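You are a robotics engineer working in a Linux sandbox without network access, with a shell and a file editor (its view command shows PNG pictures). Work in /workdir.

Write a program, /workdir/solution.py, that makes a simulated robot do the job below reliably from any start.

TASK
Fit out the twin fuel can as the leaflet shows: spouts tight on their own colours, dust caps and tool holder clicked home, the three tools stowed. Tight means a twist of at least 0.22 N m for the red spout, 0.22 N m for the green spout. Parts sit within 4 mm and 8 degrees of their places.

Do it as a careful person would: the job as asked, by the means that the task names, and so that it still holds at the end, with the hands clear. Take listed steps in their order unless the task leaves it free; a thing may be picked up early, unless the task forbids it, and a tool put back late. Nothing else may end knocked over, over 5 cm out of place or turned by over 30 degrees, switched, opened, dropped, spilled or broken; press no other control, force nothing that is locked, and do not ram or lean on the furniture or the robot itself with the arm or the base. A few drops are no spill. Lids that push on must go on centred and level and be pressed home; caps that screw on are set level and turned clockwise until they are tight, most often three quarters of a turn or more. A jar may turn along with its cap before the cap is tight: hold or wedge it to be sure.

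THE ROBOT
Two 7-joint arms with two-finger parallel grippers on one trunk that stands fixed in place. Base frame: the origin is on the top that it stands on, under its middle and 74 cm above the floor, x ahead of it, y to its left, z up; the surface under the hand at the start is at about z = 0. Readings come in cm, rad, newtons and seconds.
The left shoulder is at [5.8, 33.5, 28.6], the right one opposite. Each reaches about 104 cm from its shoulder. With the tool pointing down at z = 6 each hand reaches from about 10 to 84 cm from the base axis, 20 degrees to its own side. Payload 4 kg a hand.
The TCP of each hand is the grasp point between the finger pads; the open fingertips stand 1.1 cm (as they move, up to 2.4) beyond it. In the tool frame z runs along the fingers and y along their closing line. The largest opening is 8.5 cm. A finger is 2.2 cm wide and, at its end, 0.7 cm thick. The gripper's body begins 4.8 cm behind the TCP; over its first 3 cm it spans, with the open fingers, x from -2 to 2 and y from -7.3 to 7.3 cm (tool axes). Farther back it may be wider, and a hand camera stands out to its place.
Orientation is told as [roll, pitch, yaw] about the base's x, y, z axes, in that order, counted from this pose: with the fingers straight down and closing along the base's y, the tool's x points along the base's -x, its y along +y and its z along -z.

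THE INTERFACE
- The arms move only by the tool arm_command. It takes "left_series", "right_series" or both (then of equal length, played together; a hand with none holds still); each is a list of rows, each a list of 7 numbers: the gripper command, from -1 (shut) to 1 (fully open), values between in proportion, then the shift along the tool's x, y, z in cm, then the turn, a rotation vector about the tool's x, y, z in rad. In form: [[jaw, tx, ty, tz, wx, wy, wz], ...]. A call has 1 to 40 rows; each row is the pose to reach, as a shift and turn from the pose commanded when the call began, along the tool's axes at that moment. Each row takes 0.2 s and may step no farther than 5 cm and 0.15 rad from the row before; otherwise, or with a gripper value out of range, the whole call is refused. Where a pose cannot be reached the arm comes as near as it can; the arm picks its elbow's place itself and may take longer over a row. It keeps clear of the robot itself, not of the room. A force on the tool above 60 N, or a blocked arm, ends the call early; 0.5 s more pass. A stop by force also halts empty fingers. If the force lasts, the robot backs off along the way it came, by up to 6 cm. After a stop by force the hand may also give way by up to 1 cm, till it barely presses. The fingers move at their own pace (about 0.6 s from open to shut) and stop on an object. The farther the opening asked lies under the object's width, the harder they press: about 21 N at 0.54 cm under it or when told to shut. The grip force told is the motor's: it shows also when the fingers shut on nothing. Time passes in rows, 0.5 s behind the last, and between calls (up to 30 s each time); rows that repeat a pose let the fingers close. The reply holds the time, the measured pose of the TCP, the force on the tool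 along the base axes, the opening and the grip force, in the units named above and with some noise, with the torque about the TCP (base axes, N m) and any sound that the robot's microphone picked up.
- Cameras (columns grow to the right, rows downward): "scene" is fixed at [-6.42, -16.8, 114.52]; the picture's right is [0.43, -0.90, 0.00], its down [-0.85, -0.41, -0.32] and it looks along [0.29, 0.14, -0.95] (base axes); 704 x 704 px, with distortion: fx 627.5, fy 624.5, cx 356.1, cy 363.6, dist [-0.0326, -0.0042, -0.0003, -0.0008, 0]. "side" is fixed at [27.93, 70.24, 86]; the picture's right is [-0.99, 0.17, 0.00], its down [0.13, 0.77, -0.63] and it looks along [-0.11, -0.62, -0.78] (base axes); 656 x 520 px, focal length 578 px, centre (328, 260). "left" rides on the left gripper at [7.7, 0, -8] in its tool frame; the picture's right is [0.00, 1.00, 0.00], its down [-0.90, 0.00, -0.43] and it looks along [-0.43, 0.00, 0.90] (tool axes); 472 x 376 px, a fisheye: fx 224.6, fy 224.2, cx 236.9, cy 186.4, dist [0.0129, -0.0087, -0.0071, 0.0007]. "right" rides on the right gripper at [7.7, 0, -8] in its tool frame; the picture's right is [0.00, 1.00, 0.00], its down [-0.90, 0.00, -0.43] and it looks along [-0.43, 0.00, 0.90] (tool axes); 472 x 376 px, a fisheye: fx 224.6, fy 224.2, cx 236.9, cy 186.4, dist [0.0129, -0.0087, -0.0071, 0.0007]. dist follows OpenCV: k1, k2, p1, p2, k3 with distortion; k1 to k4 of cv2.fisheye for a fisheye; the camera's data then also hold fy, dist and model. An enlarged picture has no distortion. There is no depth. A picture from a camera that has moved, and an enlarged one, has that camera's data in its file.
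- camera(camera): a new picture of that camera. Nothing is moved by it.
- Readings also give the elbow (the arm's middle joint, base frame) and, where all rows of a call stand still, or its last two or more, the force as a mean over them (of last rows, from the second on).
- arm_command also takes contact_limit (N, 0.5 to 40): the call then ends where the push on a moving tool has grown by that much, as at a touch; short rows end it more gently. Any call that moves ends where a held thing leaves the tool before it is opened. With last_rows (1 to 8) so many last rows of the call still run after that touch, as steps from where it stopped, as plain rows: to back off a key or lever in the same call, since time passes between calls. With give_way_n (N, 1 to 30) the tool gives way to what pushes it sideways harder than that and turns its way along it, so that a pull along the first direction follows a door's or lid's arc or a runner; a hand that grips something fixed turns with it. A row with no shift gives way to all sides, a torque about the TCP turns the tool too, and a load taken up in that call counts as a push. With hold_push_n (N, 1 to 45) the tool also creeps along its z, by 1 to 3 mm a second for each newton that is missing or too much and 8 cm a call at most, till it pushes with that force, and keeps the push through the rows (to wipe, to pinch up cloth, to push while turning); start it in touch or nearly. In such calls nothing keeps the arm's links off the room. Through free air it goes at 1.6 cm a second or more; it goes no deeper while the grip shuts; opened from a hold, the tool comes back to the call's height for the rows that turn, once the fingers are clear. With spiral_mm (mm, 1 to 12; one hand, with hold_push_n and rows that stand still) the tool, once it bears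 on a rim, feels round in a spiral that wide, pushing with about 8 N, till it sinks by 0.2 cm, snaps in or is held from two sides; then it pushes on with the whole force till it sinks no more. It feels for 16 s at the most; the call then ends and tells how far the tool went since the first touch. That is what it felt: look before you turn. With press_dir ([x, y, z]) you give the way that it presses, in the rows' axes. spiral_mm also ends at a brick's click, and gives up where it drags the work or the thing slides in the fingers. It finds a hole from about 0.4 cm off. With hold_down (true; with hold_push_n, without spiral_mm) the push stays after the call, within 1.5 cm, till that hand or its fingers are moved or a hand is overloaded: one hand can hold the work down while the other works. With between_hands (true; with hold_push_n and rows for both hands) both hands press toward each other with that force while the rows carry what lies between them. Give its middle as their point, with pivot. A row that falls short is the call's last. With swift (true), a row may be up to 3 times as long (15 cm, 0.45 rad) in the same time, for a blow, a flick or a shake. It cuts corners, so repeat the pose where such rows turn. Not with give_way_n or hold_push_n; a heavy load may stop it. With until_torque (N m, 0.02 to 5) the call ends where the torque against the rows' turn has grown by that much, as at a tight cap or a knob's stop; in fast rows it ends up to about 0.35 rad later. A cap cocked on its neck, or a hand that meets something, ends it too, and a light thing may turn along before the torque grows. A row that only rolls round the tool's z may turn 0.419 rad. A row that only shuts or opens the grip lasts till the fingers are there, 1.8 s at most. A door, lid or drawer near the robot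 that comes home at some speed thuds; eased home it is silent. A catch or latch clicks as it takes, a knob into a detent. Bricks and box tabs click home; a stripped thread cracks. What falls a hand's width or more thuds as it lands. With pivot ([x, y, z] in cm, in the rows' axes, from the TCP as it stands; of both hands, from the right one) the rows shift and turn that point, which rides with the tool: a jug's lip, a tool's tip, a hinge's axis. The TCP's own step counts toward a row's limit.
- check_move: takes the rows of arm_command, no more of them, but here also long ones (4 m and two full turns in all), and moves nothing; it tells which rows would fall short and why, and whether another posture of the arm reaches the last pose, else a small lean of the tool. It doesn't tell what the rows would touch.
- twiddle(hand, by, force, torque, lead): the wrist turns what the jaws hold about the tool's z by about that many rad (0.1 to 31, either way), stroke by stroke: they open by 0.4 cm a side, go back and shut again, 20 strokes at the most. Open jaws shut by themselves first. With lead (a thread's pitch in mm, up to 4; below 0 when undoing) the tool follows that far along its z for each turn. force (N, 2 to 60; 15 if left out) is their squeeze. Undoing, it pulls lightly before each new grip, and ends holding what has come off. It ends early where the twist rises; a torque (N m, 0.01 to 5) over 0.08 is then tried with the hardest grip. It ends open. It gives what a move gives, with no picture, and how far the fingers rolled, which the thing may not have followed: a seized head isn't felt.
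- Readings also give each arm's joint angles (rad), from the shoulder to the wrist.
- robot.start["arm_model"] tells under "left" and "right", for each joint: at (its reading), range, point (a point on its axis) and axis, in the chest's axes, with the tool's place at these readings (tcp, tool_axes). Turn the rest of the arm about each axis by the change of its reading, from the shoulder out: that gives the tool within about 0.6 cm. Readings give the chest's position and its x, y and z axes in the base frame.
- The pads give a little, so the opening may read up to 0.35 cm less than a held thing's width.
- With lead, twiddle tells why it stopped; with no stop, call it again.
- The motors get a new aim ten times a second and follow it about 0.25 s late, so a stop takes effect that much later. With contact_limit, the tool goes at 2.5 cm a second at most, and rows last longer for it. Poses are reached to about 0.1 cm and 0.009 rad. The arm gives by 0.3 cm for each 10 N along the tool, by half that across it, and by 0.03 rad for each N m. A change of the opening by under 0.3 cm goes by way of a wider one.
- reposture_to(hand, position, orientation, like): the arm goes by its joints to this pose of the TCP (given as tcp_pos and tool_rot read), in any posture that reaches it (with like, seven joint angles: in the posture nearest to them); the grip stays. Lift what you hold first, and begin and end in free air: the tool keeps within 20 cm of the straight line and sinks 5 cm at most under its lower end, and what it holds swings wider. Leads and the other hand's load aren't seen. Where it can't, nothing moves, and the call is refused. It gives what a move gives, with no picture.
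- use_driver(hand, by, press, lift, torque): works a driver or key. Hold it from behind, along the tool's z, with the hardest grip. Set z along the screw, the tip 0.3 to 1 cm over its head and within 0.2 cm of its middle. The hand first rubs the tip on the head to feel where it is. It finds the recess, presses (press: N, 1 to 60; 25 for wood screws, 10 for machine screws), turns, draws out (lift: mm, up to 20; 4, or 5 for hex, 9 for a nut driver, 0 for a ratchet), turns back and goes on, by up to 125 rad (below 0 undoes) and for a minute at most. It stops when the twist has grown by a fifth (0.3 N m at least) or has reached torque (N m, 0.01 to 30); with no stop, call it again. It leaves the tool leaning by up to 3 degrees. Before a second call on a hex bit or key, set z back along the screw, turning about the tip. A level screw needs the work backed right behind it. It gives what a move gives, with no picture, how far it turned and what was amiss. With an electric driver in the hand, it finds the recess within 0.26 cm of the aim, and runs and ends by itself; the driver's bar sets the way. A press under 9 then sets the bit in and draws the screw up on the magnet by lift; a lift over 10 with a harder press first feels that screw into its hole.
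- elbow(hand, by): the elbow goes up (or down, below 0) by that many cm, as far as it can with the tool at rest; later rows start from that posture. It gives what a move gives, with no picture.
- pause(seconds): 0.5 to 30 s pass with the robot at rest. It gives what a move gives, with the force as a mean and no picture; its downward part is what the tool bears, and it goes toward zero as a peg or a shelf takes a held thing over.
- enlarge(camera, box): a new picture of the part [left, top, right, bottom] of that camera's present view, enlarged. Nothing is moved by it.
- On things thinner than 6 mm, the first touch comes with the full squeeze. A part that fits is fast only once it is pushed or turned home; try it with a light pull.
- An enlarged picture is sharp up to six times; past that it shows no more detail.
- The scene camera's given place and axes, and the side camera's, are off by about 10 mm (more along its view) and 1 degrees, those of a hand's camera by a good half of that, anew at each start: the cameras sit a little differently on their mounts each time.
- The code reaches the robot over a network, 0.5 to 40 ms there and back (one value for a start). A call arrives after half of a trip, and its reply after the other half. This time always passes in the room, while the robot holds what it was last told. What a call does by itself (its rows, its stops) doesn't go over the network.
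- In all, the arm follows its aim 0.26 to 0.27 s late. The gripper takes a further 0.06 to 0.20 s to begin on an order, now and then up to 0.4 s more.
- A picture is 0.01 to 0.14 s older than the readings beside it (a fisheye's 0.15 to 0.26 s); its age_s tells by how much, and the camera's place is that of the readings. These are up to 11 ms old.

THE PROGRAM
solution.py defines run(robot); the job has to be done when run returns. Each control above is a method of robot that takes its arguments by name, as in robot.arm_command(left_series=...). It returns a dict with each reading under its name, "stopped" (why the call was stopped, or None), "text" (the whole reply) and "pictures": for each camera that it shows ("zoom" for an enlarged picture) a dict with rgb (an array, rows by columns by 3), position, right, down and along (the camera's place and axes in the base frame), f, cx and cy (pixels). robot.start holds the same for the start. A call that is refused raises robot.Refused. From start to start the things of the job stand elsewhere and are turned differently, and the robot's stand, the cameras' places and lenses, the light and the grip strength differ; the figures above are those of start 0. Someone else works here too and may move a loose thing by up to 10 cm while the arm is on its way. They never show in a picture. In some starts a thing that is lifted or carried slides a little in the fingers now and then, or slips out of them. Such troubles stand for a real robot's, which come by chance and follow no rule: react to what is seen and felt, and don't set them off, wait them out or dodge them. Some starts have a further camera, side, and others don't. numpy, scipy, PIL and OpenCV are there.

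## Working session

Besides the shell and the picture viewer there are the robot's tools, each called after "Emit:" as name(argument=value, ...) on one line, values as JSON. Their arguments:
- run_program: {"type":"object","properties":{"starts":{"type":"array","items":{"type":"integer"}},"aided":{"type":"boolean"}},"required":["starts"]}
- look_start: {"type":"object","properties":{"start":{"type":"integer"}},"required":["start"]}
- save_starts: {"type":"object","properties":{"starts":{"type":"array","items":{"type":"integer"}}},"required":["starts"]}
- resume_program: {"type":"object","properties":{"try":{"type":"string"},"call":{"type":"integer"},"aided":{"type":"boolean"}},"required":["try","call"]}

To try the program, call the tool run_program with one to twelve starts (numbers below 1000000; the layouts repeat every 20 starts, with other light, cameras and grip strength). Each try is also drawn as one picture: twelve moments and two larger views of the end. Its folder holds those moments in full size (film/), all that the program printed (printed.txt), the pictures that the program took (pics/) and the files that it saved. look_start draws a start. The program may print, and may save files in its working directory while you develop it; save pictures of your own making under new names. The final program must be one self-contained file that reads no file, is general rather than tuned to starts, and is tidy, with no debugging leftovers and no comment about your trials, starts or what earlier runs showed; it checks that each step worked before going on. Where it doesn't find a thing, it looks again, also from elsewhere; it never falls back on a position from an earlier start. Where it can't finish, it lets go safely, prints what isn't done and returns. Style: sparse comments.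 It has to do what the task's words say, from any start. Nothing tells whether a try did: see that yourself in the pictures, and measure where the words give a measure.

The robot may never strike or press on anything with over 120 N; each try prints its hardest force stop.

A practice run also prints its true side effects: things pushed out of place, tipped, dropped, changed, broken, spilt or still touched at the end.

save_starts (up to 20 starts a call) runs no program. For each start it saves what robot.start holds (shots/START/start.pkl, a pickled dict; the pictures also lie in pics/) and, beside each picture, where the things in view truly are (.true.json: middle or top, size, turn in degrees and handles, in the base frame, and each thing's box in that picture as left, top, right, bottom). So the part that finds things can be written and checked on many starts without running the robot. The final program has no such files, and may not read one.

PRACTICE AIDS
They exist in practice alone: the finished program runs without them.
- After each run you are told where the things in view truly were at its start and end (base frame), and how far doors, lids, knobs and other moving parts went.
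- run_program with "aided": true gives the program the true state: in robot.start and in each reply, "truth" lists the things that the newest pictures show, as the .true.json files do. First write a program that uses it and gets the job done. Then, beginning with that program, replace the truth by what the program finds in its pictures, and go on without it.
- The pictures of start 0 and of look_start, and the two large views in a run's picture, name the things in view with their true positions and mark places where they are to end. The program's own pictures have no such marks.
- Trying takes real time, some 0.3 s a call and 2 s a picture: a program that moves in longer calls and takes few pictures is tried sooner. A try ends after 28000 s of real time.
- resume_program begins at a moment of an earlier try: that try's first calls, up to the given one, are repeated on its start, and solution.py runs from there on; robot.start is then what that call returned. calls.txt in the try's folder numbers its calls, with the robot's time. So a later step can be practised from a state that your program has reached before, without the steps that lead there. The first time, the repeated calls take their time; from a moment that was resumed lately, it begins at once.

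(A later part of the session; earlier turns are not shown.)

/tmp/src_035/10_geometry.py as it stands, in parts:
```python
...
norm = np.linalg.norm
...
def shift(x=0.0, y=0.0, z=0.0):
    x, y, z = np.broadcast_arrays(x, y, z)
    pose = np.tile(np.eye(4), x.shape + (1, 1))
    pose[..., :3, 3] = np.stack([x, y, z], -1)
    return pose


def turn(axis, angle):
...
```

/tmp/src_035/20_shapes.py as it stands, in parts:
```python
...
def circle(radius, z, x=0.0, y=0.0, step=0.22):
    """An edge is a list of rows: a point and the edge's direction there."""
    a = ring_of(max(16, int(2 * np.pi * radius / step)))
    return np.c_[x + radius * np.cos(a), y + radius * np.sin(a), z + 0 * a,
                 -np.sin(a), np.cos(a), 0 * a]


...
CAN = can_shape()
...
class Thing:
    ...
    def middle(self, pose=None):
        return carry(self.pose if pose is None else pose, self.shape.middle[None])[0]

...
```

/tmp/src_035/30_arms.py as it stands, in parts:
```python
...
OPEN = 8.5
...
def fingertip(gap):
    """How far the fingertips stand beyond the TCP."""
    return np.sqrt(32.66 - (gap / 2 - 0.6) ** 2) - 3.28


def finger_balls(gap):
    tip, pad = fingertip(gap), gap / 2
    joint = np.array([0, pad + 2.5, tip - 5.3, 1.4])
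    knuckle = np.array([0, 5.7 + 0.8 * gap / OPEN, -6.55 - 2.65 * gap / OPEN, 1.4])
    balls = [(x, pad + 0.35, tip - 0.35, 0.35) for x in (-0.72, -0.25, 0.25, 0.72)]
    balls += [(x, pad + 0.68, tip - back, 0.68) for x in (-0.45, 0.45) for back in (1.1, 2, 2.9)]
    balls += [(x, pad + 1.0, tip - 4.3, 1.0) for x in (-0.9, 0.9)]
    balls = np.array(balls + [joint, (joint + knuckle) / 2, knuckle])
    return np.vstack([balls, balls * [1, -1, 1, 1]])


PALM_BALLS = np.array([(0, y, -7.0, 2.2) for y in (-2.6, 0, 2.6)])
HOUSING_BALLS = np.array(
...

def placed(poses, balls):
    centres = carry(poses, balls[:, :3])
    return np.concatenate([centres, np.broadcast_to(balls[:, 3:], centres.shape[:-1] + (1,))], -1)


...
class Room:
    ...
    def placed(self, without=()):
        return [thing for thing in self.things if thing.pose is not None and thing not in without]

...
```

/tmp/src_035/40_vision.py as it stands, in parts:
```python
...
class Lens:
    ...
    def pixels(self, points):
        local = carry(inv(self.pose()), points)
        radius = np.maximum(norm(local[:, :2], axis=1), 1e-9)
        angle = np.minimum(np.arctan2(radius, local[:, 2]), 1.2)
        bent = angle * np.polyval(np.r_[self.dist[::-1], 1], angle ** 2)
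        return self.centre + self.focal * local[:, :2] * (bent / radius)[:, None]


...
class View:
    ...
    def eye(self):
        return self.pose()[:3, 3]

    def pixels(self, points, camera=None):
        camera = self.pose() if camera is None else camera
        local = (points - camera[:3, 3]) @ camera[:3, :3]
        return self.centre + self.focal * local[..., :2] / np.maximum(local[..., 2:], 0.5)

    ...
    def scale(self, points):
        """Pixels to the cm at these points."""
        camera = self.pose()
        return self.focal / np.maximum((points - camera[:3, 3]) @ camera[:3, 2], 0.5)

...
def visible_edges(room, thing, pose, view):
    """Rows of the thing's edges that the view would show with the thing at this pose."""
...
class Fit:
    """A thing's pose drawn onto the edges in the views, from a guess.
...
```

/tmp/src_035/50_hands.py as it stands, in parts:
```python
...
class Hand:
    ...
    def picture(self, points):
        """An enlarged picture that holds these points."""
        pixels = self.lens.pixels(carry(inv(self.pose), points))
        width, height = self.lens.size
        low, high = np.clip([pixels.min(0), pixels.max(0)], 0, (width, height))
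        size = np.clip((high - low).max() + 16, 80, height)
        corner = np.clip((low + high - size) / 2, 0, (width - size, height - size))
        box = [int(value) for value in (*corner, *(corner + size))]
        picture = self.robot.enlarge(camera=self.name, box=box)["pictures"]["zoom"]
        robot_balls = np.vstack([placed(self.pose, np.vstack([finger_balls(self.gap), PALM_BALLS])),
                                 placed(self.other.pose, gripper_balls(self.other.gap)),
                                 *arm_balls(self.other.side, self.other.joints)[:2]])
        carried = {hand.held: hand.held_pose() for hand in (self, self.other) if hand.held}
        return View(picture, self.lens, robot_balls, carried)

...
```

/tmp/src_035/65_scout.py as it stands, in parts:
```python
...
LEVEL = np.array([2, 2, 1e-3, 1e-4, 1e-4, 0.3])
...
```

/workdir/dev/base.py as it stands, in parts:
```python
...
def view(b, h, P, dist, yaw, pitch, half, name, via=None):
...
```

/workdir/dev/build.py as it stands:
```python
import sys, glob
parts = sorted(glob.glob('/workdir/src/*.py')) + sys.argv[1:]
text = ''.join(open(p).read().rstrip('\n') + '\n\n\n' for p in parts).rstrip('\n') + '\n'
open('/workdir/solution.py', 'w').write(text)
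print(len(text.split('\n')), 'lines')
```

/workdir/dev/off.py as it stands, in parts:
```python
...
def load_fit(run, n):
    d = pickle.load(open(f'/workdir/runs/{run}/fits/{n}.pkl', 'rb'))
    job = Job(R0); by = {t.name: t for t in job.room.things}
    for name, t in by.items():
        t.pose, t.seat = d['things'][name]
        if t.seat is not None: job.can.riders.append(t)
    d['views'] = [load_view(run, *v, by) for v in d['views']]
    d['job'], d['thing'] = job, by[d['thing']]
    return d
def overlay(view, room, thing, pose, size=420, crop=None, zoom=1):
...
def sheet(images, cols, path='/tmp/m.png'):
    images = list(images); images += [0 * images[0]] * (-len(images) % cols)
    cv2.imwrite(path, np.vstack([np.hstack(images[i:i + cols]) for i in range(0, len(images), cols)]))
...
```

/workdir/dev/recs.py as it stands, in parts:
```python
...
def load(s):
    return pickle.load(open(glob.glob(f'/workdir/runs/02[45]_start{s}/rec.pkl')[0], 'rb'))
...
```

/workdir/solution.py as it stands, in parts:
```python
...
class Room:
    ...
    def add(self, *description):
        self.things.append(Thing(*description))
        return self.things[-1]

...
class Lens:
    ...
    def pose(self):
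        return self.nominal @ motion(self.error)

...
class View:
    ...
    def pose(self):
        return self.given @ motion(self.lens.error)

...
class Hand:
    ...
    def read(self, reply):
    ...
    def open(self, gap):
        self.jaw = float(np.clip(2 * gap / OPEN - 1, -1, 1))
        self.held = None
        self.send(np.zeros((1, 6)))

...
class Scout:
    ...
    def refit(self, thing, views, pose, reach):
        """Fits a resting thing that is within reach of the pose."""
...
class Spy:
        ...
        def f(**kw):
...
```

```bash
cd /workdir && export OMP_NUM_THREADS=1 OPENBLAS_NUM_THREADS=1 && sed -n '/install dust cap of the red side/,/install dust cap of the green/p' runs/035_start103/log.txt | cut -c1-200 | head -120
```

```text
 697 1154 2567  install dust cap of the red side
 697 1154 2567   locate dust cap of the red side
 697 1154 2567   fetch dust cap of the red side
 697 1154 2572    choose left lean -15 w 2.5 open 4.5 cost 1.8
 702 1166 2584     fit147 dust cap of th v1 sup 0.87 n 100 mid [34.93 38.73  1.12] tilt 0.1  moved 0.12 err [-0.07 -0.07  0.02] true tilt 0 yaw -101.0
 702 1166 2584     fit148 dust cap of th v1 sup 0.87 n 100 mid [34.93 38.73  1.11] tilt 0.1  moved 0.00 err [-0.07 -0.07  0.01] true tilt 0 yaw -101.0
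 705 1170 2589     fit149 dust cap of th v1 sup 0.89 n 100 mid [34.91 38.73  1.15] tilt 0.1  moved 0.04 err [-0.09 -0.07  0.05] true tilt 0 yaw -101.0
 705 1170 2590     fit150 dust cap of th v2 sup 0.93 n 200 mid [34.92 38.75  1.17] tilt 0.1  moved 0.04 err [-0.08 -0.05  0.07] true tilt 0 yaw -101.0
 706 1173 2593    arm_command ["stopped in row 9 (left hand): the force on the tool changed by as much as was asked; the commanded pose now lies on the row's line, as far along as the tool got"]
 706 1173 2593    !! fetch the fingers touched on the way to the dust cap of the red side
 706 1173 2593   !! install the fingers touched on the way to the dust cap of the red side
 707 1176 2597  SNAP 707 dust cap of the red side
 707 1176 2597  install dust cap of the red side
 707 1176 2597   locate dust cap of the red side
 707 1176 2597    inspect dust cap of the red side
 714 1185 2609      fit151 dust cap of th v2 sup 0.91 n 190 mid [34.94 38.78  1.2 ] tilt 0.3  moved 0.04 err [-0.06 -0.02  0.1 ] true tilt 0 yaw -101.0
 714 1185 2610      fit152 dust cap of th v2 sup 0.73 n 182 mid [34.94 38.77  0.98] tilt 179.7 x 177 z -23 moved 0.03 err [-0.06 -0.03 -0.12] true tilt 0 yaw -101.0
 714 1185 2610   fetch dust cap of the red side
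 714 1185 2620    choose left lean 0 w 2.5 open 4.5 cost 2.1
 719 1195 2632     fit153 dust cap of th v1 sup 0.90 n 92 mid [34.95 38.79  1.13] tilt 0.1  moved 0.07 err [-0.05 -0.01  0.03] true tilt 0 yaw -101.0
 719 1195 2632     fit154 dust cap of th v1 sup 0.90 n 92 mid [34.95 38.79  1.13] tilt 0.1  moved 0.00 err [-0.05 -0.01  0.03] true tilt 0 yaw -101.0
 722 1198 2636     fit155 dust cap of th v1 sup 0.83 n 90 mid [34.92 38.83  1.13] tilt 0.1  moved 0.27 err [-0.08  0.03  0.03] true tilt 0 yaw -101.0
 722 1198 2637     fit156 dust cap of th v2 sup 0.91 n 180 mid [34.93 38.76  1.23] tilt 0.1  moved 0.13 err [-0.07 -0.04  0.13] true tilt 0 yaw -101.0
 725 1202 2641    arm_command ["stopped in row 9 (left hand): the force on the tool changed by as much as was asked; the commanded pose now lies on the row's line, as far along as the tool got"]
 725 1202 2641    !! fetch the fingers touched on the way to the dust cap of the red side
 725 1202 2641   !! install the fingers touched on the way to the dust cap of the red side
 726 1205 2644  SNAP 726 dust cap of the red side
 726 1205 2644  install dust cap of the red side
 726 1205 2644   locate dust cap of the red side
 726 1205 2644    inspect dust cap of the red side
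 733 1216 2657      fit157 dust cap of th v2 sup 0.91 n 189 mid [34.95 38.76  1.2 ] tilt 0.2  moved 0.04 err [-0.05 -0.04  0.1 ] true tilt 0 yaw -101.0
 733 1216 2657      fit158 dust cap of th v2 sup 0.74 n 181 mid [34.95 38.76  0.99] tilt 179.8 x 174 z -74 moved 0.04 err [-0.05 -0.04 -0.11] true tilt 0 yaw -101.0
 733 1216 2657   fetch dust cap of the red side
 733 1216 2666    choose left lean 60 w 2.5 open 4.5 cost 1.2
 739 1233 2683     fit159 dust cap of th v1 sup 0.89 n 80 mid [34.92 38.74  1.08] tilt 0.1  moved 0.13 err [-0.08 -0.06 -0.02] true tilt 0 yaw -101.0
 739 1233 2683     fit160 dust cap of th v1 sup 0.89 n 80 mid [34.92 38.74  1.08] tilt 0.1  moved 0.25 err [-0.08 -0.06 -0.02] true tilt 0 yaw -101.0
 742 1236 2688     fit161 dust cap of th v1 sup 0.91 n 98 mid [34.91 38.75  1.11] tilt 0.1  moved 0.03 err [-0.09 -0.05  0.01] true tilt 0 yaw -101.0
 742 1236 2688     fit162 dust cap of th v2 sup 0.95 n 178 mid [34.91 38.75  1.11] tilt 0.1  moved 0.00 err [-0.09 -0.05  0.01] true tilt 0 yaw -101.0
 749 1244 2697    take l [35.03 40.05  2.15] tilt 60 F[0.58 0.13 1.9 ] T[-0.07 -0.03  0.  ] gap 2.43 q7 2.33 held [34.91 38.79  0.11] tilt 0.0 grip 25.2
 753 1252 2711    lifted l [35.03 40.02 14.11] tilt 60 F[-0.04  0.02  0.17] T[ 0.    0.01 -0.02] gap 2.43 q7 2.24 held [34.91 38.76 12.07] tilt 0.1
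 754 1252 2713     fit163 dust cap of th v1 sup 0.85 n 87 mid [34.86 38.71 13.  ] tilt 0.2  moved 0.18 err [-0.04 -0.09 -0.1 ] true tilt 0 yaw -101.0
 754 1252 2713     fit164 dust cap of th v1 sup 0.61 n 71 mid [34.83 38.36 13.  ] tilt 17.5  moved 0.44 err [-0.07 -0.44 -0.1 ] true tilt 0 yaw -101.0
 754 1252 2713    feel [-1.25  0.05  2.25] l [35.03 40.02 14.11] tilt 60 F[-0.04  0.02  0.17] T[ 0.    0.01 -0.02] gap 2.43 q7 2.24 held [34.85 38.7  11.9 ] tilt 0.2
 754 1252 2713   bring left dust cap of the red side .
 758 1258 2728     fit165 dust cap of th v1 sup 0.74 n 91 mid [36.32 -8.84 32.71] tilt 4.6  moved 0.33 err [-0.08 -0.34 -0.49] true tilt 4 yaw -102.0
 758 1258 2728     fit166 dust cap of th v1 sup 0.40 n 92 mid [36.26 -9.23 32.34] tilt 6.1  moved 0.85 err [-0.14 -0.73 -0.86] true tilt 4 yaw -102.0
 758 1258 2728    feel [-1.54  0.02  2.39] l [36.58 -7.46 34.14] tilt 60 F[ 0.35 -0.21 -0.14] T[ 0.    0.   -0.01] gap 2.47 q7 1.92 held [36.33 -8.75 31.62] tilt 4.6
 760 1258 2734     fit167 can v2 sup 0.77 n 627 mid [32.85 -0.21 10.8 ] tilt 0.0 x 118 z -38 moved 0.40 err [-1.04 -0.48  7.07] true tilt 0 yaw 111.0
 763 1262 2744     fit168 dust cap of th v1 sup 0.67 n 91 mid [36.33 -8.64 29.7 ] tilt 0.7  moved 0.07 err [-0.07 -0.34 -0.5 ] true tilt 8 yaw -102.0
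 763 1262 2744     fit169 dust cap of th v1 sup 0.67 n 90 mid [36.32 -8.65 29.69] tilt 0.8  moved 0.08 err [-0.08 -0.35 -0.51] true tilt 8 yaw -102.0
 763 1262 2745    feel [-1.6   0.07  2.39] l [36.63 -7.19 31.07] tilt 65 F[ 0.05 -0.01  0.01] T[0.   0.01 0.04] gap 2.47 q7 2.15 held [36.32 -8.63 28.6 ] tilt 0.7
 765 1262 2751     fit170 can v4 sup 0.72 n 1295 mid [32.84 -0.2  10.8 ] tilt 0.0 x 118 z -43 moved 0.02 err [-1.06 -0.47  7.12] true tilt 0 yaw 111.0
 765 1262 2753    fit171 can v2 sup 0.75 n 614 mid [32.83 -0.18 10.85] tilt 0.1 x 118 z -68 moved 0.06 err [-1.07 -0.43  7.12] true tilt 0 yaw 111.0
 770 1270 2767   brought l [36.68 -7.36 31.02] tilt 65 F[-1.   0.3 -1.1] T[-0.01  0.02  0.03] gap 2.47 q7 2.17 held [36.38 -8.82 28.56] tilt 0.2
 770 1270 2767   click left dust cap of the red side
 779 1278 2780    ease_in -> . l [36.68 -7.2  29.26] tilt 65 F[-0.9  0.7  0.3] T[ 0.01  0.03 -0.02] gap 2.47 q7 2.23 held [36.39 -8.66 26.8 ] tilt 0.2
 779 1278 2780    ease 0.09 0.09 0.07 0.12 0.08 0.09 0.08 0.06 0.10
 780 1280 2786    lower -> -0.29 l [36.65 -7.34 28.02] tilt 65 F[ 0.8 -2.2  2.9] T[-0.01 -0.01 -0.02] gap 2.47 q7 2.28 held [36.36 -8.81 25.56] tilt 0.0
 781 1282 2792    push 12 l [36.64 -7.36 27.89] tilt 65 F[ 0.76 -2.16 10.  ] T[-0.03 -0.01  0.05] gap 2.47 q7 2.30 held [36.34 -8.84 25.44] tilt 0.3
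 782 1283 2797    push 18 l [36.63 -7.36 27.83] tilt 66 F[ 0.49 -1.34 17.28] T[-0.11  0.02 -0.01] gap 2.47 q7 2.31 held [36.34 -8.85 25.39] tilt 0.6
 783 1285 2803    push 1 l [36.65 -7.31 27.99] tilt 65 F[ 0.53 -2.79  3.12] T[-0.04 -0.03  0.01] gap 2.47 q7 2.28 held [36.36 -8.78 25.53] tilt 0.1
 785 1289 2811    resists -> False l [36.7  -7.22 28.75] tilt 65 F[-0.7  0.5  0.3] T[-0.02  0.02 -0.01] gap 2.47 q7 2.25 held [36.41 -8.68 26.29] tilt 0.2
 785 1289 2811    back_out left dust cap of the red side does not click home
 786 1291 2814     !! back_out the dust cap of the red side does not click home
 786 1291 2814    !! click the dust cap of the red side does not click home
 786 1291 2814   !! install the dust cap of the red side does not click home
 786 1291 2814  SNAP 786 dust cap of the red side
 786 1291 2814  install dust cap of the red side
 786 1291 2814   set_down left dust cap of the red side
 790 1301 2829    arm_command ["stopped in row 14 (left hand): the force on the tool changed by as much as was asked; the commanded pose now lies on the row's line, as far along as the tool got"]
 793 1306 2833    let_go left
 793 1306 2833   locate dust cap of the red side
 793 1306 2833    inspect dust cap of the red side
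 801 1325 2855      fit172 dust cap of th v2 sup 0.89 n 200 mid [42.    8.16  1.15] tilt 0.2  moved 0.05 err [-0.1  -0.04  0.05] true tilt 0 yaw -107.0
 801 1325 2856      fit173 dust cap of th v2 sup 0.75 n 192 mid [42.01  8.16  0.93] tilt 179.8 x -110 z -99 moved 0.03 err [-0.09 -0.04 -0.17] true tilt 0 yaw -107.0
 801 1325 2856   fetch dust cap of the red side
 801 1325 2868    choose left lean -30 w 2.5 open 4.5 cost 1.0
 807 1337 2882     fit174 dust cap of th v1 sup 0.87 n 100 mid [42.05  8.13  1.09] tilt 0.1  moved 0.23 err [-0.05 -0.07 -0.01] true tilt 0 yaw -107.0
 807 1337 2882     fit175 dust cap of th v1 sup 0.88 n 100 mid [42.05  8.13  1.09] tilt 0.1  moved 0.00 err [-0.05 -0.07 -0.01] true tilt 0 yaw -107.0
 810 1340 2889     fit176 dust cap of th v1 sup 0.87 n 91 mid [42.05  8.08  1.07] tilt 0.2  moved 0.05 err [-0.05 -0.12 -0.03] true tilt 0 yaw -107.0
 810 1340 2890     fit177 dust cap of th v2 sup 0.91 n 191 mid [42.05  8.14  1.1 ] tilt 0.2  moved 0.06 err [-0.05 -0.06  0.  ] true tilt 0 yaw -107.0
 819 1350 2905    take l [42.03  8.91  2.64] tilt 30 F[ 0.24 -0.4   0.45] T[0.   0.02 0.  ] gap 2.5 q7 -0.64 held [42.06  8.14 -0.01] tilt 0.1 grip 24.5
 823 1358 2915    lifted l [42.03  8.9  14.63] tilt 30 F[-0.04  0.11 -0.13] T[0.   0.01 0.  ] gap 2.5 q7 -1.14 held [42.05  8.13 11.98] tilt 0.1
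 824 1358 2917     fit178 dust cap of th v1 sup 0.74 n 82 mid [42.02  8.15 13.12] tilt 0.1  moved 0.06 err [-0.08 -0.15  0.02] true tilt 0 yaw -107.0
 824 1358 2917     fit179 dust cap of th v1 sup 0.74 n 82 mid [42.02  8.15 13.12] tilt 0.1  moved 0.06 err [-0.08 -0.15  0.02] true tilt 0 yaw -107.0
 824 1358 2917    feel [ 0.65 -0.03  2.63] l [42.03  8.9  14.63] tilt 30 F[-0.04  0.11 -0.13] T[0.   0.01 0.  ] gap 2.5 q7 -1.14 held [42.02  8.15 12.02] tilt 0.1
 824 1358 2918   bring left dust cap of the red side .
 829 1364 2929     fit180 dust cap of th v1 sup 0.83 n 83 mid [36.39 -8.75 32.99] tilt 0.1  moved 0.04 err [-0.01 -0.05 -0.01] true tilt 0 yaw -125.0
 829 1364 2929     fit181 dust cap of th v1 sup 0.83 n 83 mid [36.38 -8.76 32.99] tilt 0.1  moved 0.04 err [-0.02 -0.06 -0.01] true tilt 0 yaw -125.0
 829 1364 2929    feel [ 0.63 -0.01  2.6 ] l [36.61 -8.04 34.46] tilt 30 F[-0.08 -0.09  0.01] T[0.   0.02 0.01] gap 2.5 q7 -1.76 held [36.39 -8.76 31.89] tilt 0.1
 831 1364 2939     fit182 can v2 sup 0.91 n 1008 mid [33.48  0.08 10.8 ] tilt 0.0 x 114 z -48 moved 0.05 err [ 0.04 -0.07 -0.49] true tilt 0 yaw 114.0
 834 1369 2948     fit183 dust cap of th v1 sup 0.82 n 80 mid [36.35 -8.7  29.7 ] tilt 0.3  moved 0.03 err [-0.05 -0.1  -0.  ] true tilt 0 yaw -125.0
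 834 1369 2949     fit184 dust cap of th v1 sup 0.82 n 80 mid [36.35 -8.7  29.7 ] tilt 0.3  moved 0.03 err [-0.05 -0.1  -0.  ] true tilt 0 yaw -125.0
 834 1369 2949    feel [0.66 0.   2.6 ] l [36.55 -8.01 31.18] tilt 30 F[ 0.3   0.2  -0.04] T[-0.01  0.01  0.03] gap 2.5 q7 -1.70 held [36.36 -8.7  28.6 ] tilt 0.3
 836 1369 2962     fit185 can v4 sup 0.91 n 1923 mid [33.49  0.09 10.8 ] tilt 0.0 x 114 z -53 moved 0.01 err [ 0.04 -0.06 -0.47] true tilt 0 yaw 114.0
 836 1369 2969    fit186 can v2 sup 0.89 n 418 mid [33.5   0.12 10.81] tilt 0.1 x 113 z -86 moved 0.04 err [ 0.05 -0.02 -0.52] true tilt 0 yaw 114.0
 836 1369 2970   brought l [36.55 -8.01 31.18] tilt 30 F[ 0.3   0.2  -0.04] T[-0.01  0.01  0.03] gap 2.5 q7 -1.70 held [36.36 -8.7  28.6 ] tilt 0.3
 836 1369 2970   click left dust cap of the red side
 845 1383 2987    ease_in -> . l [36.47 -8.02 29.51] tilt 30 F[-0.1 -0.5  0.2] T[-0.03 -0.03  0.  ] gap 2.5 q7 -1.68 held [36.28 -8.71 26.93] tilt 0.2
 845 1383 2987    ease 0.05 0.02 0.05 0.11 0.08 0.11 0.09 0.04 0.07
 846 1385 2991     arm_command ["stopped in row 7 (left hand): the force on the tool changed by as much as was asked; the commanded pose now lies on the row's line, as far along as the tool got"]
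 846 1385 2991    lower -> 0.14 l [36.47 -8.03 28.57] tilt 30 F[ 0.2 -0.6  0. ] T[ 0.   -0.01  0.01] gap 2.5 q7 -1.66 held [36.27 -8.73 25.99] tilt 0.2
 847 1387 2995     arm_command ['heard: snap']
 847 1387 2995    push 12 l [36.53 -8.01 28.46] tilt 30 F[-0.18  1.25  9.62] T[ 0.08  0.11 -0.06] gap 2.5 q7 -1.65 held [36.33 -8.72 25.88] tilt 0.5
 850 1392 3001   let_go left
 850 1392 3001   glance left dust cap of the red side
 852 1392 3006     fit187 can v2 sup 0.90 n 831 mid [33.48  0.08 10.8 ] tilt 0.0 x 114 z -52 moved 0.02 err [ 0.04 -0.07 -0.5 ] true tilt 0 yaw 114.0
 852 1392 3007    fit188 dust cap of th v2 sup 0.88 n 190 mid [36.3  -8.67 26.96] tilt 0.8  moved 0.05 err [-0.   -0.07  0.06] true tilt 0 yaw -125.0
 852 1392 3007    sits True [0.   0.05 0.02] rot [0.18 0.82 0.  ]
 852 1392 3007  SNAP 852 dust cap of the green side
 852 1392 3007  install dust cap of the green side
```

```bash
cd /workdir && export OMP_NUM_THREADS=1 OPENBLAS_NUM_THREADS=1 && python dev/build.py && awk 'length > 100 {print FILENAME": "FNR": "length}' src/*.py | tr '\n' ';'; echo; python -m pyflakes solution.py 2>&1 | head; python - <<'E'
import ast,re,collections
s=open('/workdir/solution.py').read(); t=ast.parse(s)
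names=collections.Counter(re.findall(r'[A-Za-z_]\w*',s))
defs=set()
for n in ast.walk(t):
    if isinstance(n,(ast.FunctionDef,ast.ClassDef)): defs.add(n.name)
    if isinstance(n,ast.Name) and isinstance(n.ctx,ast.Store): defs.add(n.id)
    if isinstance(n,ast.Attribute) and isinstance(n.ctx,ast.Store): defs.add(n.attr)
loads=set(n.id for n in ast.walk(t) if isinstance(n,ast.Name) and isinstance(n.ctx,ast.Load))|set(n.attr for n in ast.walk(t) if isinstance(n,ast.Attribute) and isinstance(n.ctx,ast.Load))
print(sorted(defs-loads))
E
cat > /tmp/t167.py <<'E'
exec(open('/workdir/dev/off.py').read())
d = load_fit('035_start103', 167); job = d['job']; can = job.can
print('prior', can.pose[:3,3], np.degrees(np.arctan2(can.pose[1,0], can.pose[0,0])))
for reach in (1.2, 0.6, 0.3, 0.15):
    t=time.time(); f = job.scout.refit(can, d['views'], can.pose, reach)
    print(reach, '%.2f'%f.support, f.count, f.pose[:3,3], np.degrees(np.arctan2(f.pose[1,0], f.pose[0,0])), time.time()-t)
sheet([overlay(v, job.room, can, p) for p in (d['result'], f.pose) for v in d['views']], 2)
E
python /tmp/t167.py
```

```text
2330 lines
src/20_shapes.py: 73: 101;src/20_shapes.py: 90: 101;src/20_shapes.py: 143: 102;src/20_shapes.py: 209: 101;src/20_shapes.py: 210: 102;src/40_vision.py: 116: 104;src/40_vision.py: 268: 101;src/40_vision.py: 303: 108;src/40_vision.py: 305: 109;src/40_vision.py: 320: 105;src/40_vision.py: 344: 103;src/50_hands.py: 34: 103;src/50_hands.py: 109: 102;src/50_hands.py: 112: 111;src/60_plans.py: 24: 106;src/60_plans.py: 91: 102;src/60_plans.py: 103: 108;src/65_scout.py: 3: 103;src/65_scout.py: 4: 108;src/65_scout.py: 17: 102;src/65_scout.py: 28: 104;src/65_scout.py: 43: 101;src/65_scout.py: 44: 102;src/65_scout.py: 130: 104;src/65_scout.py: 171: 108;src/65_scout.py: 175: 105;src/65_scout.py: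 183: 105;src/65_scout.py: 223: 102;src/65_scout.py: 227: 108;src/65_scout.py: 276: 106;src/70_job.py: 33: 106;src/70_job.py: 62: 101;src/70_job.py: 166: 103;src/70_job.py: 209: 104;src/70_job.py: 232: 105;src/70_job.py: 235: 102;src/70_job.py: 242: 106;src/70_job.py: 251: 103;src/70_job.py: 258: 112;src/70_job.py: 329: 110;src/70_job.py: 331: 102;src/70_job.py: 333: 110;src/70_job.py: 521: 105;src/70_job.py: 550: 101;src/70_job.py: 558: 101;src/70_job.py: 559: 101;src/70_job.py: 580: 107;
python3.13: No module named pyflakes
['_', '__init__', 'doubt', 'wrap']
prior [33.06 -0.15 -0.  ] 110.8008564447984
1.2 0.77 627 [34.13  0.16 -0.  ] 104.01141678977439 1.5170304775238037
0.6 0.77 627 [34.13  0.16 -0.  ] 104.01141678977439 1.3184921741485596
0.3 0.77 627 [34.13  0.16 -0.  ] 104.01141678977439 1.0893938541412354
0.15 0.77 627 [34.13  0.16 -0.  ] 104.01141678977439 1.0466058254241943
```

```bash
cd /workdir && export OMP_NUM_THREADS=1 OPENBLAS_NUM_THREADS=1 && cat > /tmp/t167.py <<'E'
exec(open('/workdir/dev/off.py').read())
d = load_fit('035_start103', 167); job = d['job']; can = job.can
def sh(p): return p[:3,3], round(np.degrees(np.arctan2(p[1,0], p[0,0])),2)
print('prior', sh(can.pose), 'start', sh(d['pose']), 'result', sh(d['result']), d['support'], d['truth'])
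for reach in (1.2, 0.6, 0.3, 0.15):
    f = job.scout.refit(can, d['views'], can.pose, reach)
    print(reach, '%.3f'%f.support, f.count, sh(f.start), sh(f.pose))
f = Fit(job.room, can, d['views'], can.pose, shift(*can.middle()), LEVEL); print('%.3f'%f.support, f.count, sh(f.pose))
sheet([overlay(v, job.room, can, p) for p in (d['result'], f.pose) for v in d['views']], 2)
E
python /tmp/t167.py
```

```text
prior (array([33.06, -0.15, -0.  ]), np.float64(110.8)) start (array([32.34, -0.38, -0.  ]), np.float64(115.96)) result (array([32.02, -0.64, -0.  ]), np.float64(118.07)) 0.76881003 [{'name': 'twin fuel can', 'centre': [34.0, 0.2, 10.8], 'size': [26.6, 15.4, 21.6], 'yaw': 111.0, 'tilt': 0, 'foot_top_z': [0.0, 21.6]}]
1.2 0.773 627 (array([33.06, -0.15, -0.  ]), np.float64(110.8)) (array([34.13,  0.16, -0.  ]), np.float64(104.01))
0.6 0.773 627 (array([33.06, -0.15, -0.  ]), np.float64(110.8)) (array([34.13,  0.16, -0.  ]), np.float64(104.01))
0.3 0.773 627 (array([33.06, -0.15, -0.  ]), np.float64(110.8)) (array([34.13,  0.16, -0.  ]), np.float64(104.01))
0.15 0.773 627 (array([33.06, -0.15, -0.  ]), np.float64(110.8)) (array([34.13,  0.16, -0.  ]), np.float64(104.01))
0.773 627 (array([34.13,  0.16, -0.  ]), np.float64(104.01))
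```

View /tmp/m.png

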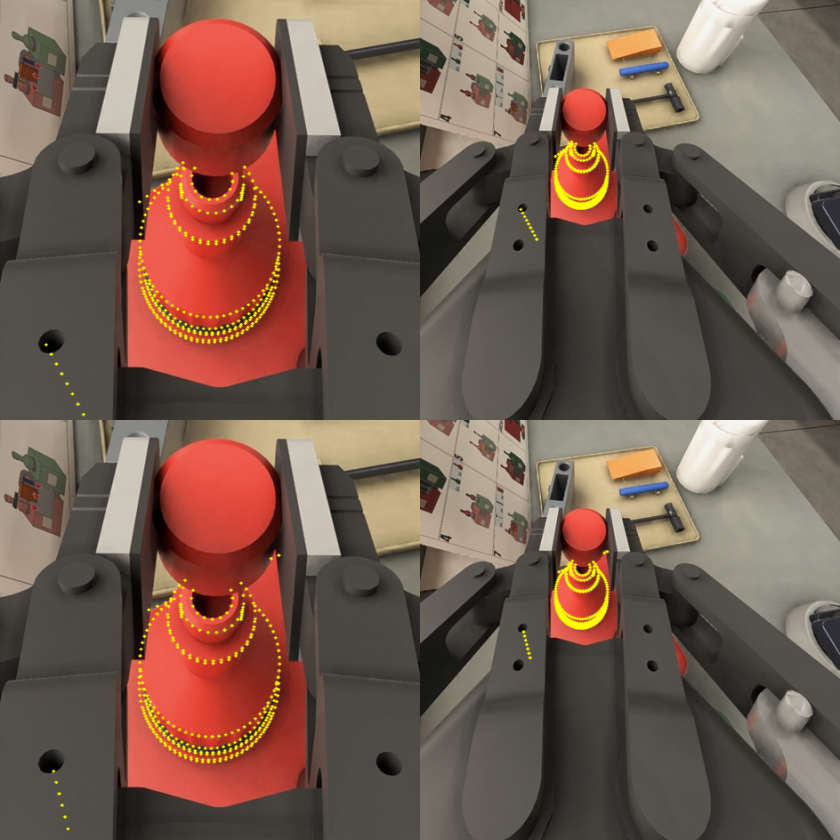

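```bash
cd /workdir && export OMP_NUM_THREADS=1 OPENBLAS_NUM_THREADS=1 && cat > /tmp/links.py <<'E'
exec(open('/workdir/dev/off.py').read())
def hand_of(view):
    b = view.robot_balls; n = len(finger_balls(1.0))
    gap = norm(b[0, :3] - b[n // 2, :3]) - 0.7
    m = np.vstack([finger_balls(gap), PALM_BALLS])[:, :3]; w = b[:len(m), :3]
    R, _ = Rotation.align_vectors(w - w.mean(0), m - m.mean(0))
    P = np.eye(4); P[:3, :3] = R.as_matrix(); P[:3, 3] = w.mean(0) - R.apply(m.mean(0)); return P, gap
def strut_balls(gap):
    ends = np.array([(0, 1.27, -7.85), (0, gap / 2 + 0.67, fingertip(gap) - 4.57)])
    centres = np.linspace(*ends, 8)
    return np.vstack([np.c_[(centres + [x, 0, 0]) * [1, y, 1], np.full(8, 0.7)] for x in (-1.3, 1.3) for y in (-1, 1)])
if __name__ == '__main__':
    ims = []
    for run, n, k in (('035_start103', 167, 1), ('035_start103', 182, 1), ('035_start103', 187, 1), ('035_start116', 186, 0), ('035_start116', 190, 0), ('035_start103', 168, 0)):
        v = load_fit(run, n)['views'][k]; P, gap = hand_of(v); print(gap)
        im = np.ascontiguousarray(v.raw[:, :, ::-1])
        for balls, col in ((v.robot_balls[:29], (0, 255, 255)), (placed(P, strut_balls(gap)), (255, 0, 255))):
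            for b in balls:
                c = v.pixels(b[None, :3])[0]; r = b[3] * v.scale(b[None, :3])[0]
                if abs(c).max() < 5000: cv2.circle(im, tuple(map(int, c)), int(r), col, 1)
        ims.append(cv2.resize(im, (480, 480), interpolation=cv2.INTER_AREA))
    sheet(ims, 3)
E
python /tmp/links.py
```

```text
2.4672534064430334
2.525957116330942
3.5114520209780373
7.191150972568893
4.2013211707405995
2.466029481192689
```

View /tmp/m.png

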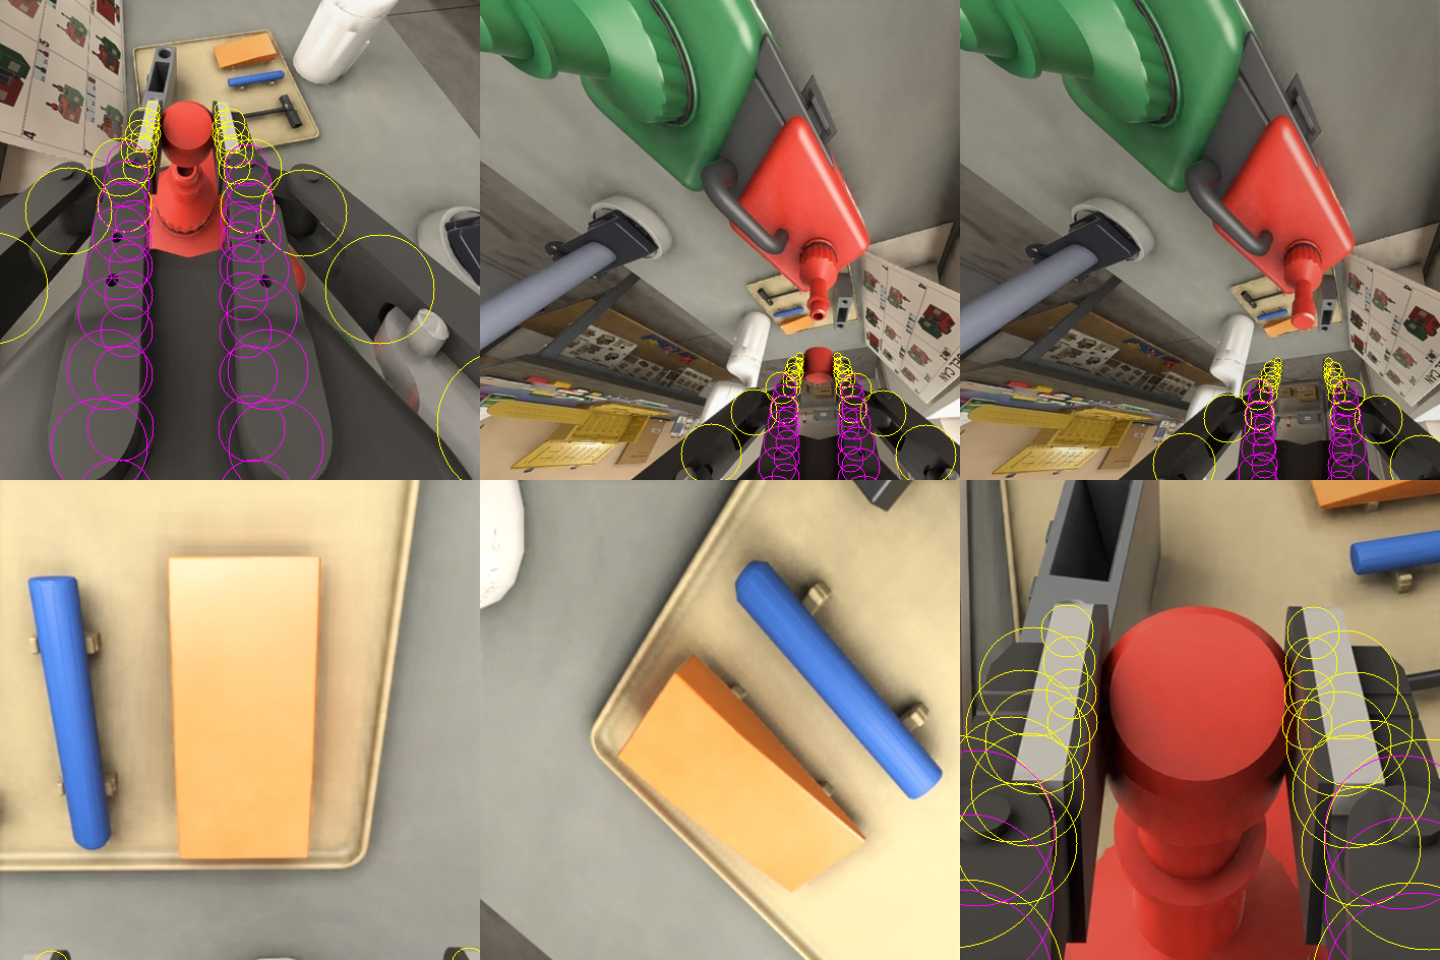

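```bash
cd /workdir && nproc && export OMP_NUM_THREADS=1 OPENBLAS_NUM_THREADS=1 && python - <<'E'
import re
p='/workdir/src/30_arms.py'; s=open(p).read()
old=s[s.index('def finger_balls(gap):'):s.index('PALM_BALLS = ')]
new='''def both_fingers(*balls):
    return np.vstack([*balls, np.vstack(balls) * [1, -1, 1, 1]])


def outer_link(gap, count):
    return np.linspace((0, gap / 2 + 2.5, fingertip(gap) - 5.3, 1.4),
                       (0, 5.7 + 0.8 * gap / OPEN, -6.55 - 2.65 * gap / OPEN, 1.4), count)


def finger_balls(gap):
    """Balls (x, y, z, radius) in the tool's frame."""
    tip, pad = fingertip(gap), gap / 2
    balls = [(x, pad + 0.35, tip - 0.35, 0.35) for x in (-0.72, -0.25, 0.25, 0.72)]
    balls += [(x, pad + 0.68, tip - back, 0.68) for x in (-0.45, 0.45) for back in (1.1, 2, 2.9)]
    balls += [(x, pad + 1.0, tip - 4.3, 1.0) for x in (-0.9, 0.9)]
    return both_fingers(balls, outer_link(gap, 3))


'''
s=s.replace(old,new)
s=s.replace('''def placed(poses, balls):''','''def hiding_balls(gap):
    """The parts of a gripper that stand in its own camera's view."""
    inner = [np.linspace((x, 1.27, -7.85, 0.7), (x, gap / 2 + 0.67, fingertip(gap) - 4.57, 0.7), 8)
             for x in (-1.3, 1.3)]
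    return np.vstack([finger_balls(gap), PALM_BALLS, both_fingers(*inner, outer_link(gap, 6))])


def placed(poses, balls):''')
open(p,'w').write(s)
p='/workdir/src/50_hands.py'; s=open(p).read()
s=s.replace('placed(self.pose, np.vstack([finger_balls(self.gap), PALM_BALLS])),','placed(self.pose, hiding_balls(self.gap)),')
open(p,'w').write(s)
E
cat > /tmp/regr.py <<'E'
__name__ = 'x'
exec(open('/tmp/links.py').read())
out = []
for run in sys.argv[1:]:
    for n in sorted(int(os.path.basename(f)[:-4]) for f in glob.glob(f'/workdir/runs/{run}/fits/*.pkl')):
        raw = pickle.load(open(f'/workdir/runs/{run}/fits/{n}.pkl', 'rb'))
        if n < 35 or len(raw['views']) > 4 or not raw['truth'] or raw['support'] < 0.6: continue
        d = load_fit(run, n); th = d['thing']; room = d['job'].room
        c0 = sum(len(visible_edges(room, th, d['result'], v)) for v in d['views'])
        for v in d['views']:
            P, gap = hand_of(v); v.robot_balls = np.vstack([placed(P, hiding_balls(gap)), v.robot_balls[33:]])
        c1 = sum(len(visible_edges(room, th, d['result'], v)) for v in d['views'])
        if c0 == c1: continue
        f = Fit(room, th, d['views'], d['pose'], *d['a'])
        def err(pose):
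            t = min(d['truth'], key=lambda t: norm(th.middle(pose) - t['centre']))
            if th.shape is CAN:
                T = shift(*t['centre'][:2]) @ turn('z', np.radians(t['yaw'])) @ shift(0, 1.0, 0)
                return norm((pose - T)[:2, 3])
            return norm(th.middle(pose) - t['centre'])
        print(run, n, th.name.replace(' ', '_')[:9], c0, c1, '%.3f %.3f %.3f %.3f' % (d['support'], f.support, err(d['result']), err(f.pose)), flush=True)
E
(python /tmp/regr.py 035_start103 035_start100 035_start116 > /tmp/regr1.txt 2>&1 &  python /tmp/regr.py 035_start105 035_start110 035_start117 > /tmp/regr2.txt 2>&1; wait); cat /tmp/regr[12].txt | awk '{k=$3; n[k]++; s0[k]+=$6; s1[k]+=$7; e0[k]+=$8; e1[k]+=$9} END {for (k in n) printf "%s %d sup %.3f %.3f err %.3f %.3f\n", k, n[k], s0[k]/n[k], s1[k]/n[k], e0[k]/n[k], e1[k]/n[k]}'; cat /tmp/regr[12].txt | awk '($9-$8>0.06 || $8-$9>0.06 || $6-$7>0.03)' | head -30
```

```text
2
wedge 24 sup 0.892 0.894 err 0.142 0.142
can 88 sup 0.837 0.847 err 0.148 0.149
spanner 27 sup 0.839 0.838 err 0.160 0.167
crayon 24 sup 0.813 0.812 err 0.205 0.206
tool_hold 12 sup 0.924 0.924 err 0.145 0.144
strainer_ 46 sup 0.856 0.856 err 0.096 0.096
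dust_cap_ 42 sup 0.809 0.810 err 0.128 0.128
sealing_r 10 sup 0.878 0.878 err 0.119 0.119
spout_of_ 33 sup 0.791 0.792 err 0.129 0.129
035_start103 167 can 629 612 0.769 0.789 1.147 1.282
035_start103 271 spanner 144 135 0.809 0.810 0.198 0.262
035_start103 272 spanner 144 135 0.809 0.810 0.199 0.262
035_start100 227 spanner 264 236 0.813 0.778 0.448 0.442
```

```bash
cd /workdir && export OMP_NUM_THREADS=1 OPENBLAS_NUM_THREADS=1 && cat > /tmp/t167.py <<'E'
__name__ = 'x'
exec(open('/tmp/links.py').read())
def sh(p): return p[:3,3], round(float(np.degrees(np.arctan2(p[1,0], p[0,0]))),2)
for n in (167, 170):
    d = load_fit('035_start103', n); job = d['job']; can = job.can
    if n == 167: prior = can.pose
    for v in d['views']:
        P, gap = hand_of(v); v.robot_balls = np.vstack([placed(P, hiding_balls(gap)), v.robot_balls[33:]])
    for yaw in (0.3, 0.03, 0.02, 0.01, 0.005):
        f = Fit(job.room, can, d['views'], prior, shift(*can.middle(prior)), np.r_[LEVEL[:5], yaw]); print(yaw, '%.3f'%f.support, f.count, sh(f.pose), f.doubt * 100)
E
python /tmp/t167.py
```

```text
0.3 0.788 614 (array([34.13,  0.16, -0.  ]), 103.99) [51.07  7.34  0.1   0.01  0.01  5.58]
0.03 0.802 604 (array([33.12, -0.16, -0.  ]), 110.56) [26.11  6.88  0.1   0.01  0.01  2.92]
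0.02 0.802 604 (array([33.1 , -0.16, -0.  ]), 110.7) [17.66  4.7   0.1   0.01  0.01  1.98]
0.01 0.801 604 (array([33.09, -0.17, -0.  ]), 110.78) [8.91 2.41 0.1  0.01 0.01 1.  ]
0.005 0.801 604 (array([33.09, -0.17, -0.  ]), 110.79) [4.48 1.27 0.1  0.01 0.01 0.5 ]
0.3 0.752 1222 (array([33.7 ,  0.06, -0.  ]), 106.75) [10.86  2.12  0.1   0.01  0.01  1.2 ]
0.03 0.765 1200 (array([33.04, -0.16, -0.  ]), 111.05) [10.52  2.86  0.1   0.01  0.01  1.18]
0.02 0.762 1199 (array([33.07, -0.15, -0.  ]), 110.89) [15.85  4.27  0.1   0.01  0.01  1.78]
0.01 0.765 1199 (array([33.08, -0.15, -0.  ]), 110.82) [8.81 2.38 0.1  0.01 0.01 0.99]
0.005 0.765 1199 (array([33.08, -0.15, -0.  ]), 110.8) [4.46 1.24 0.1  0.01 0.01 0.5 ]
```

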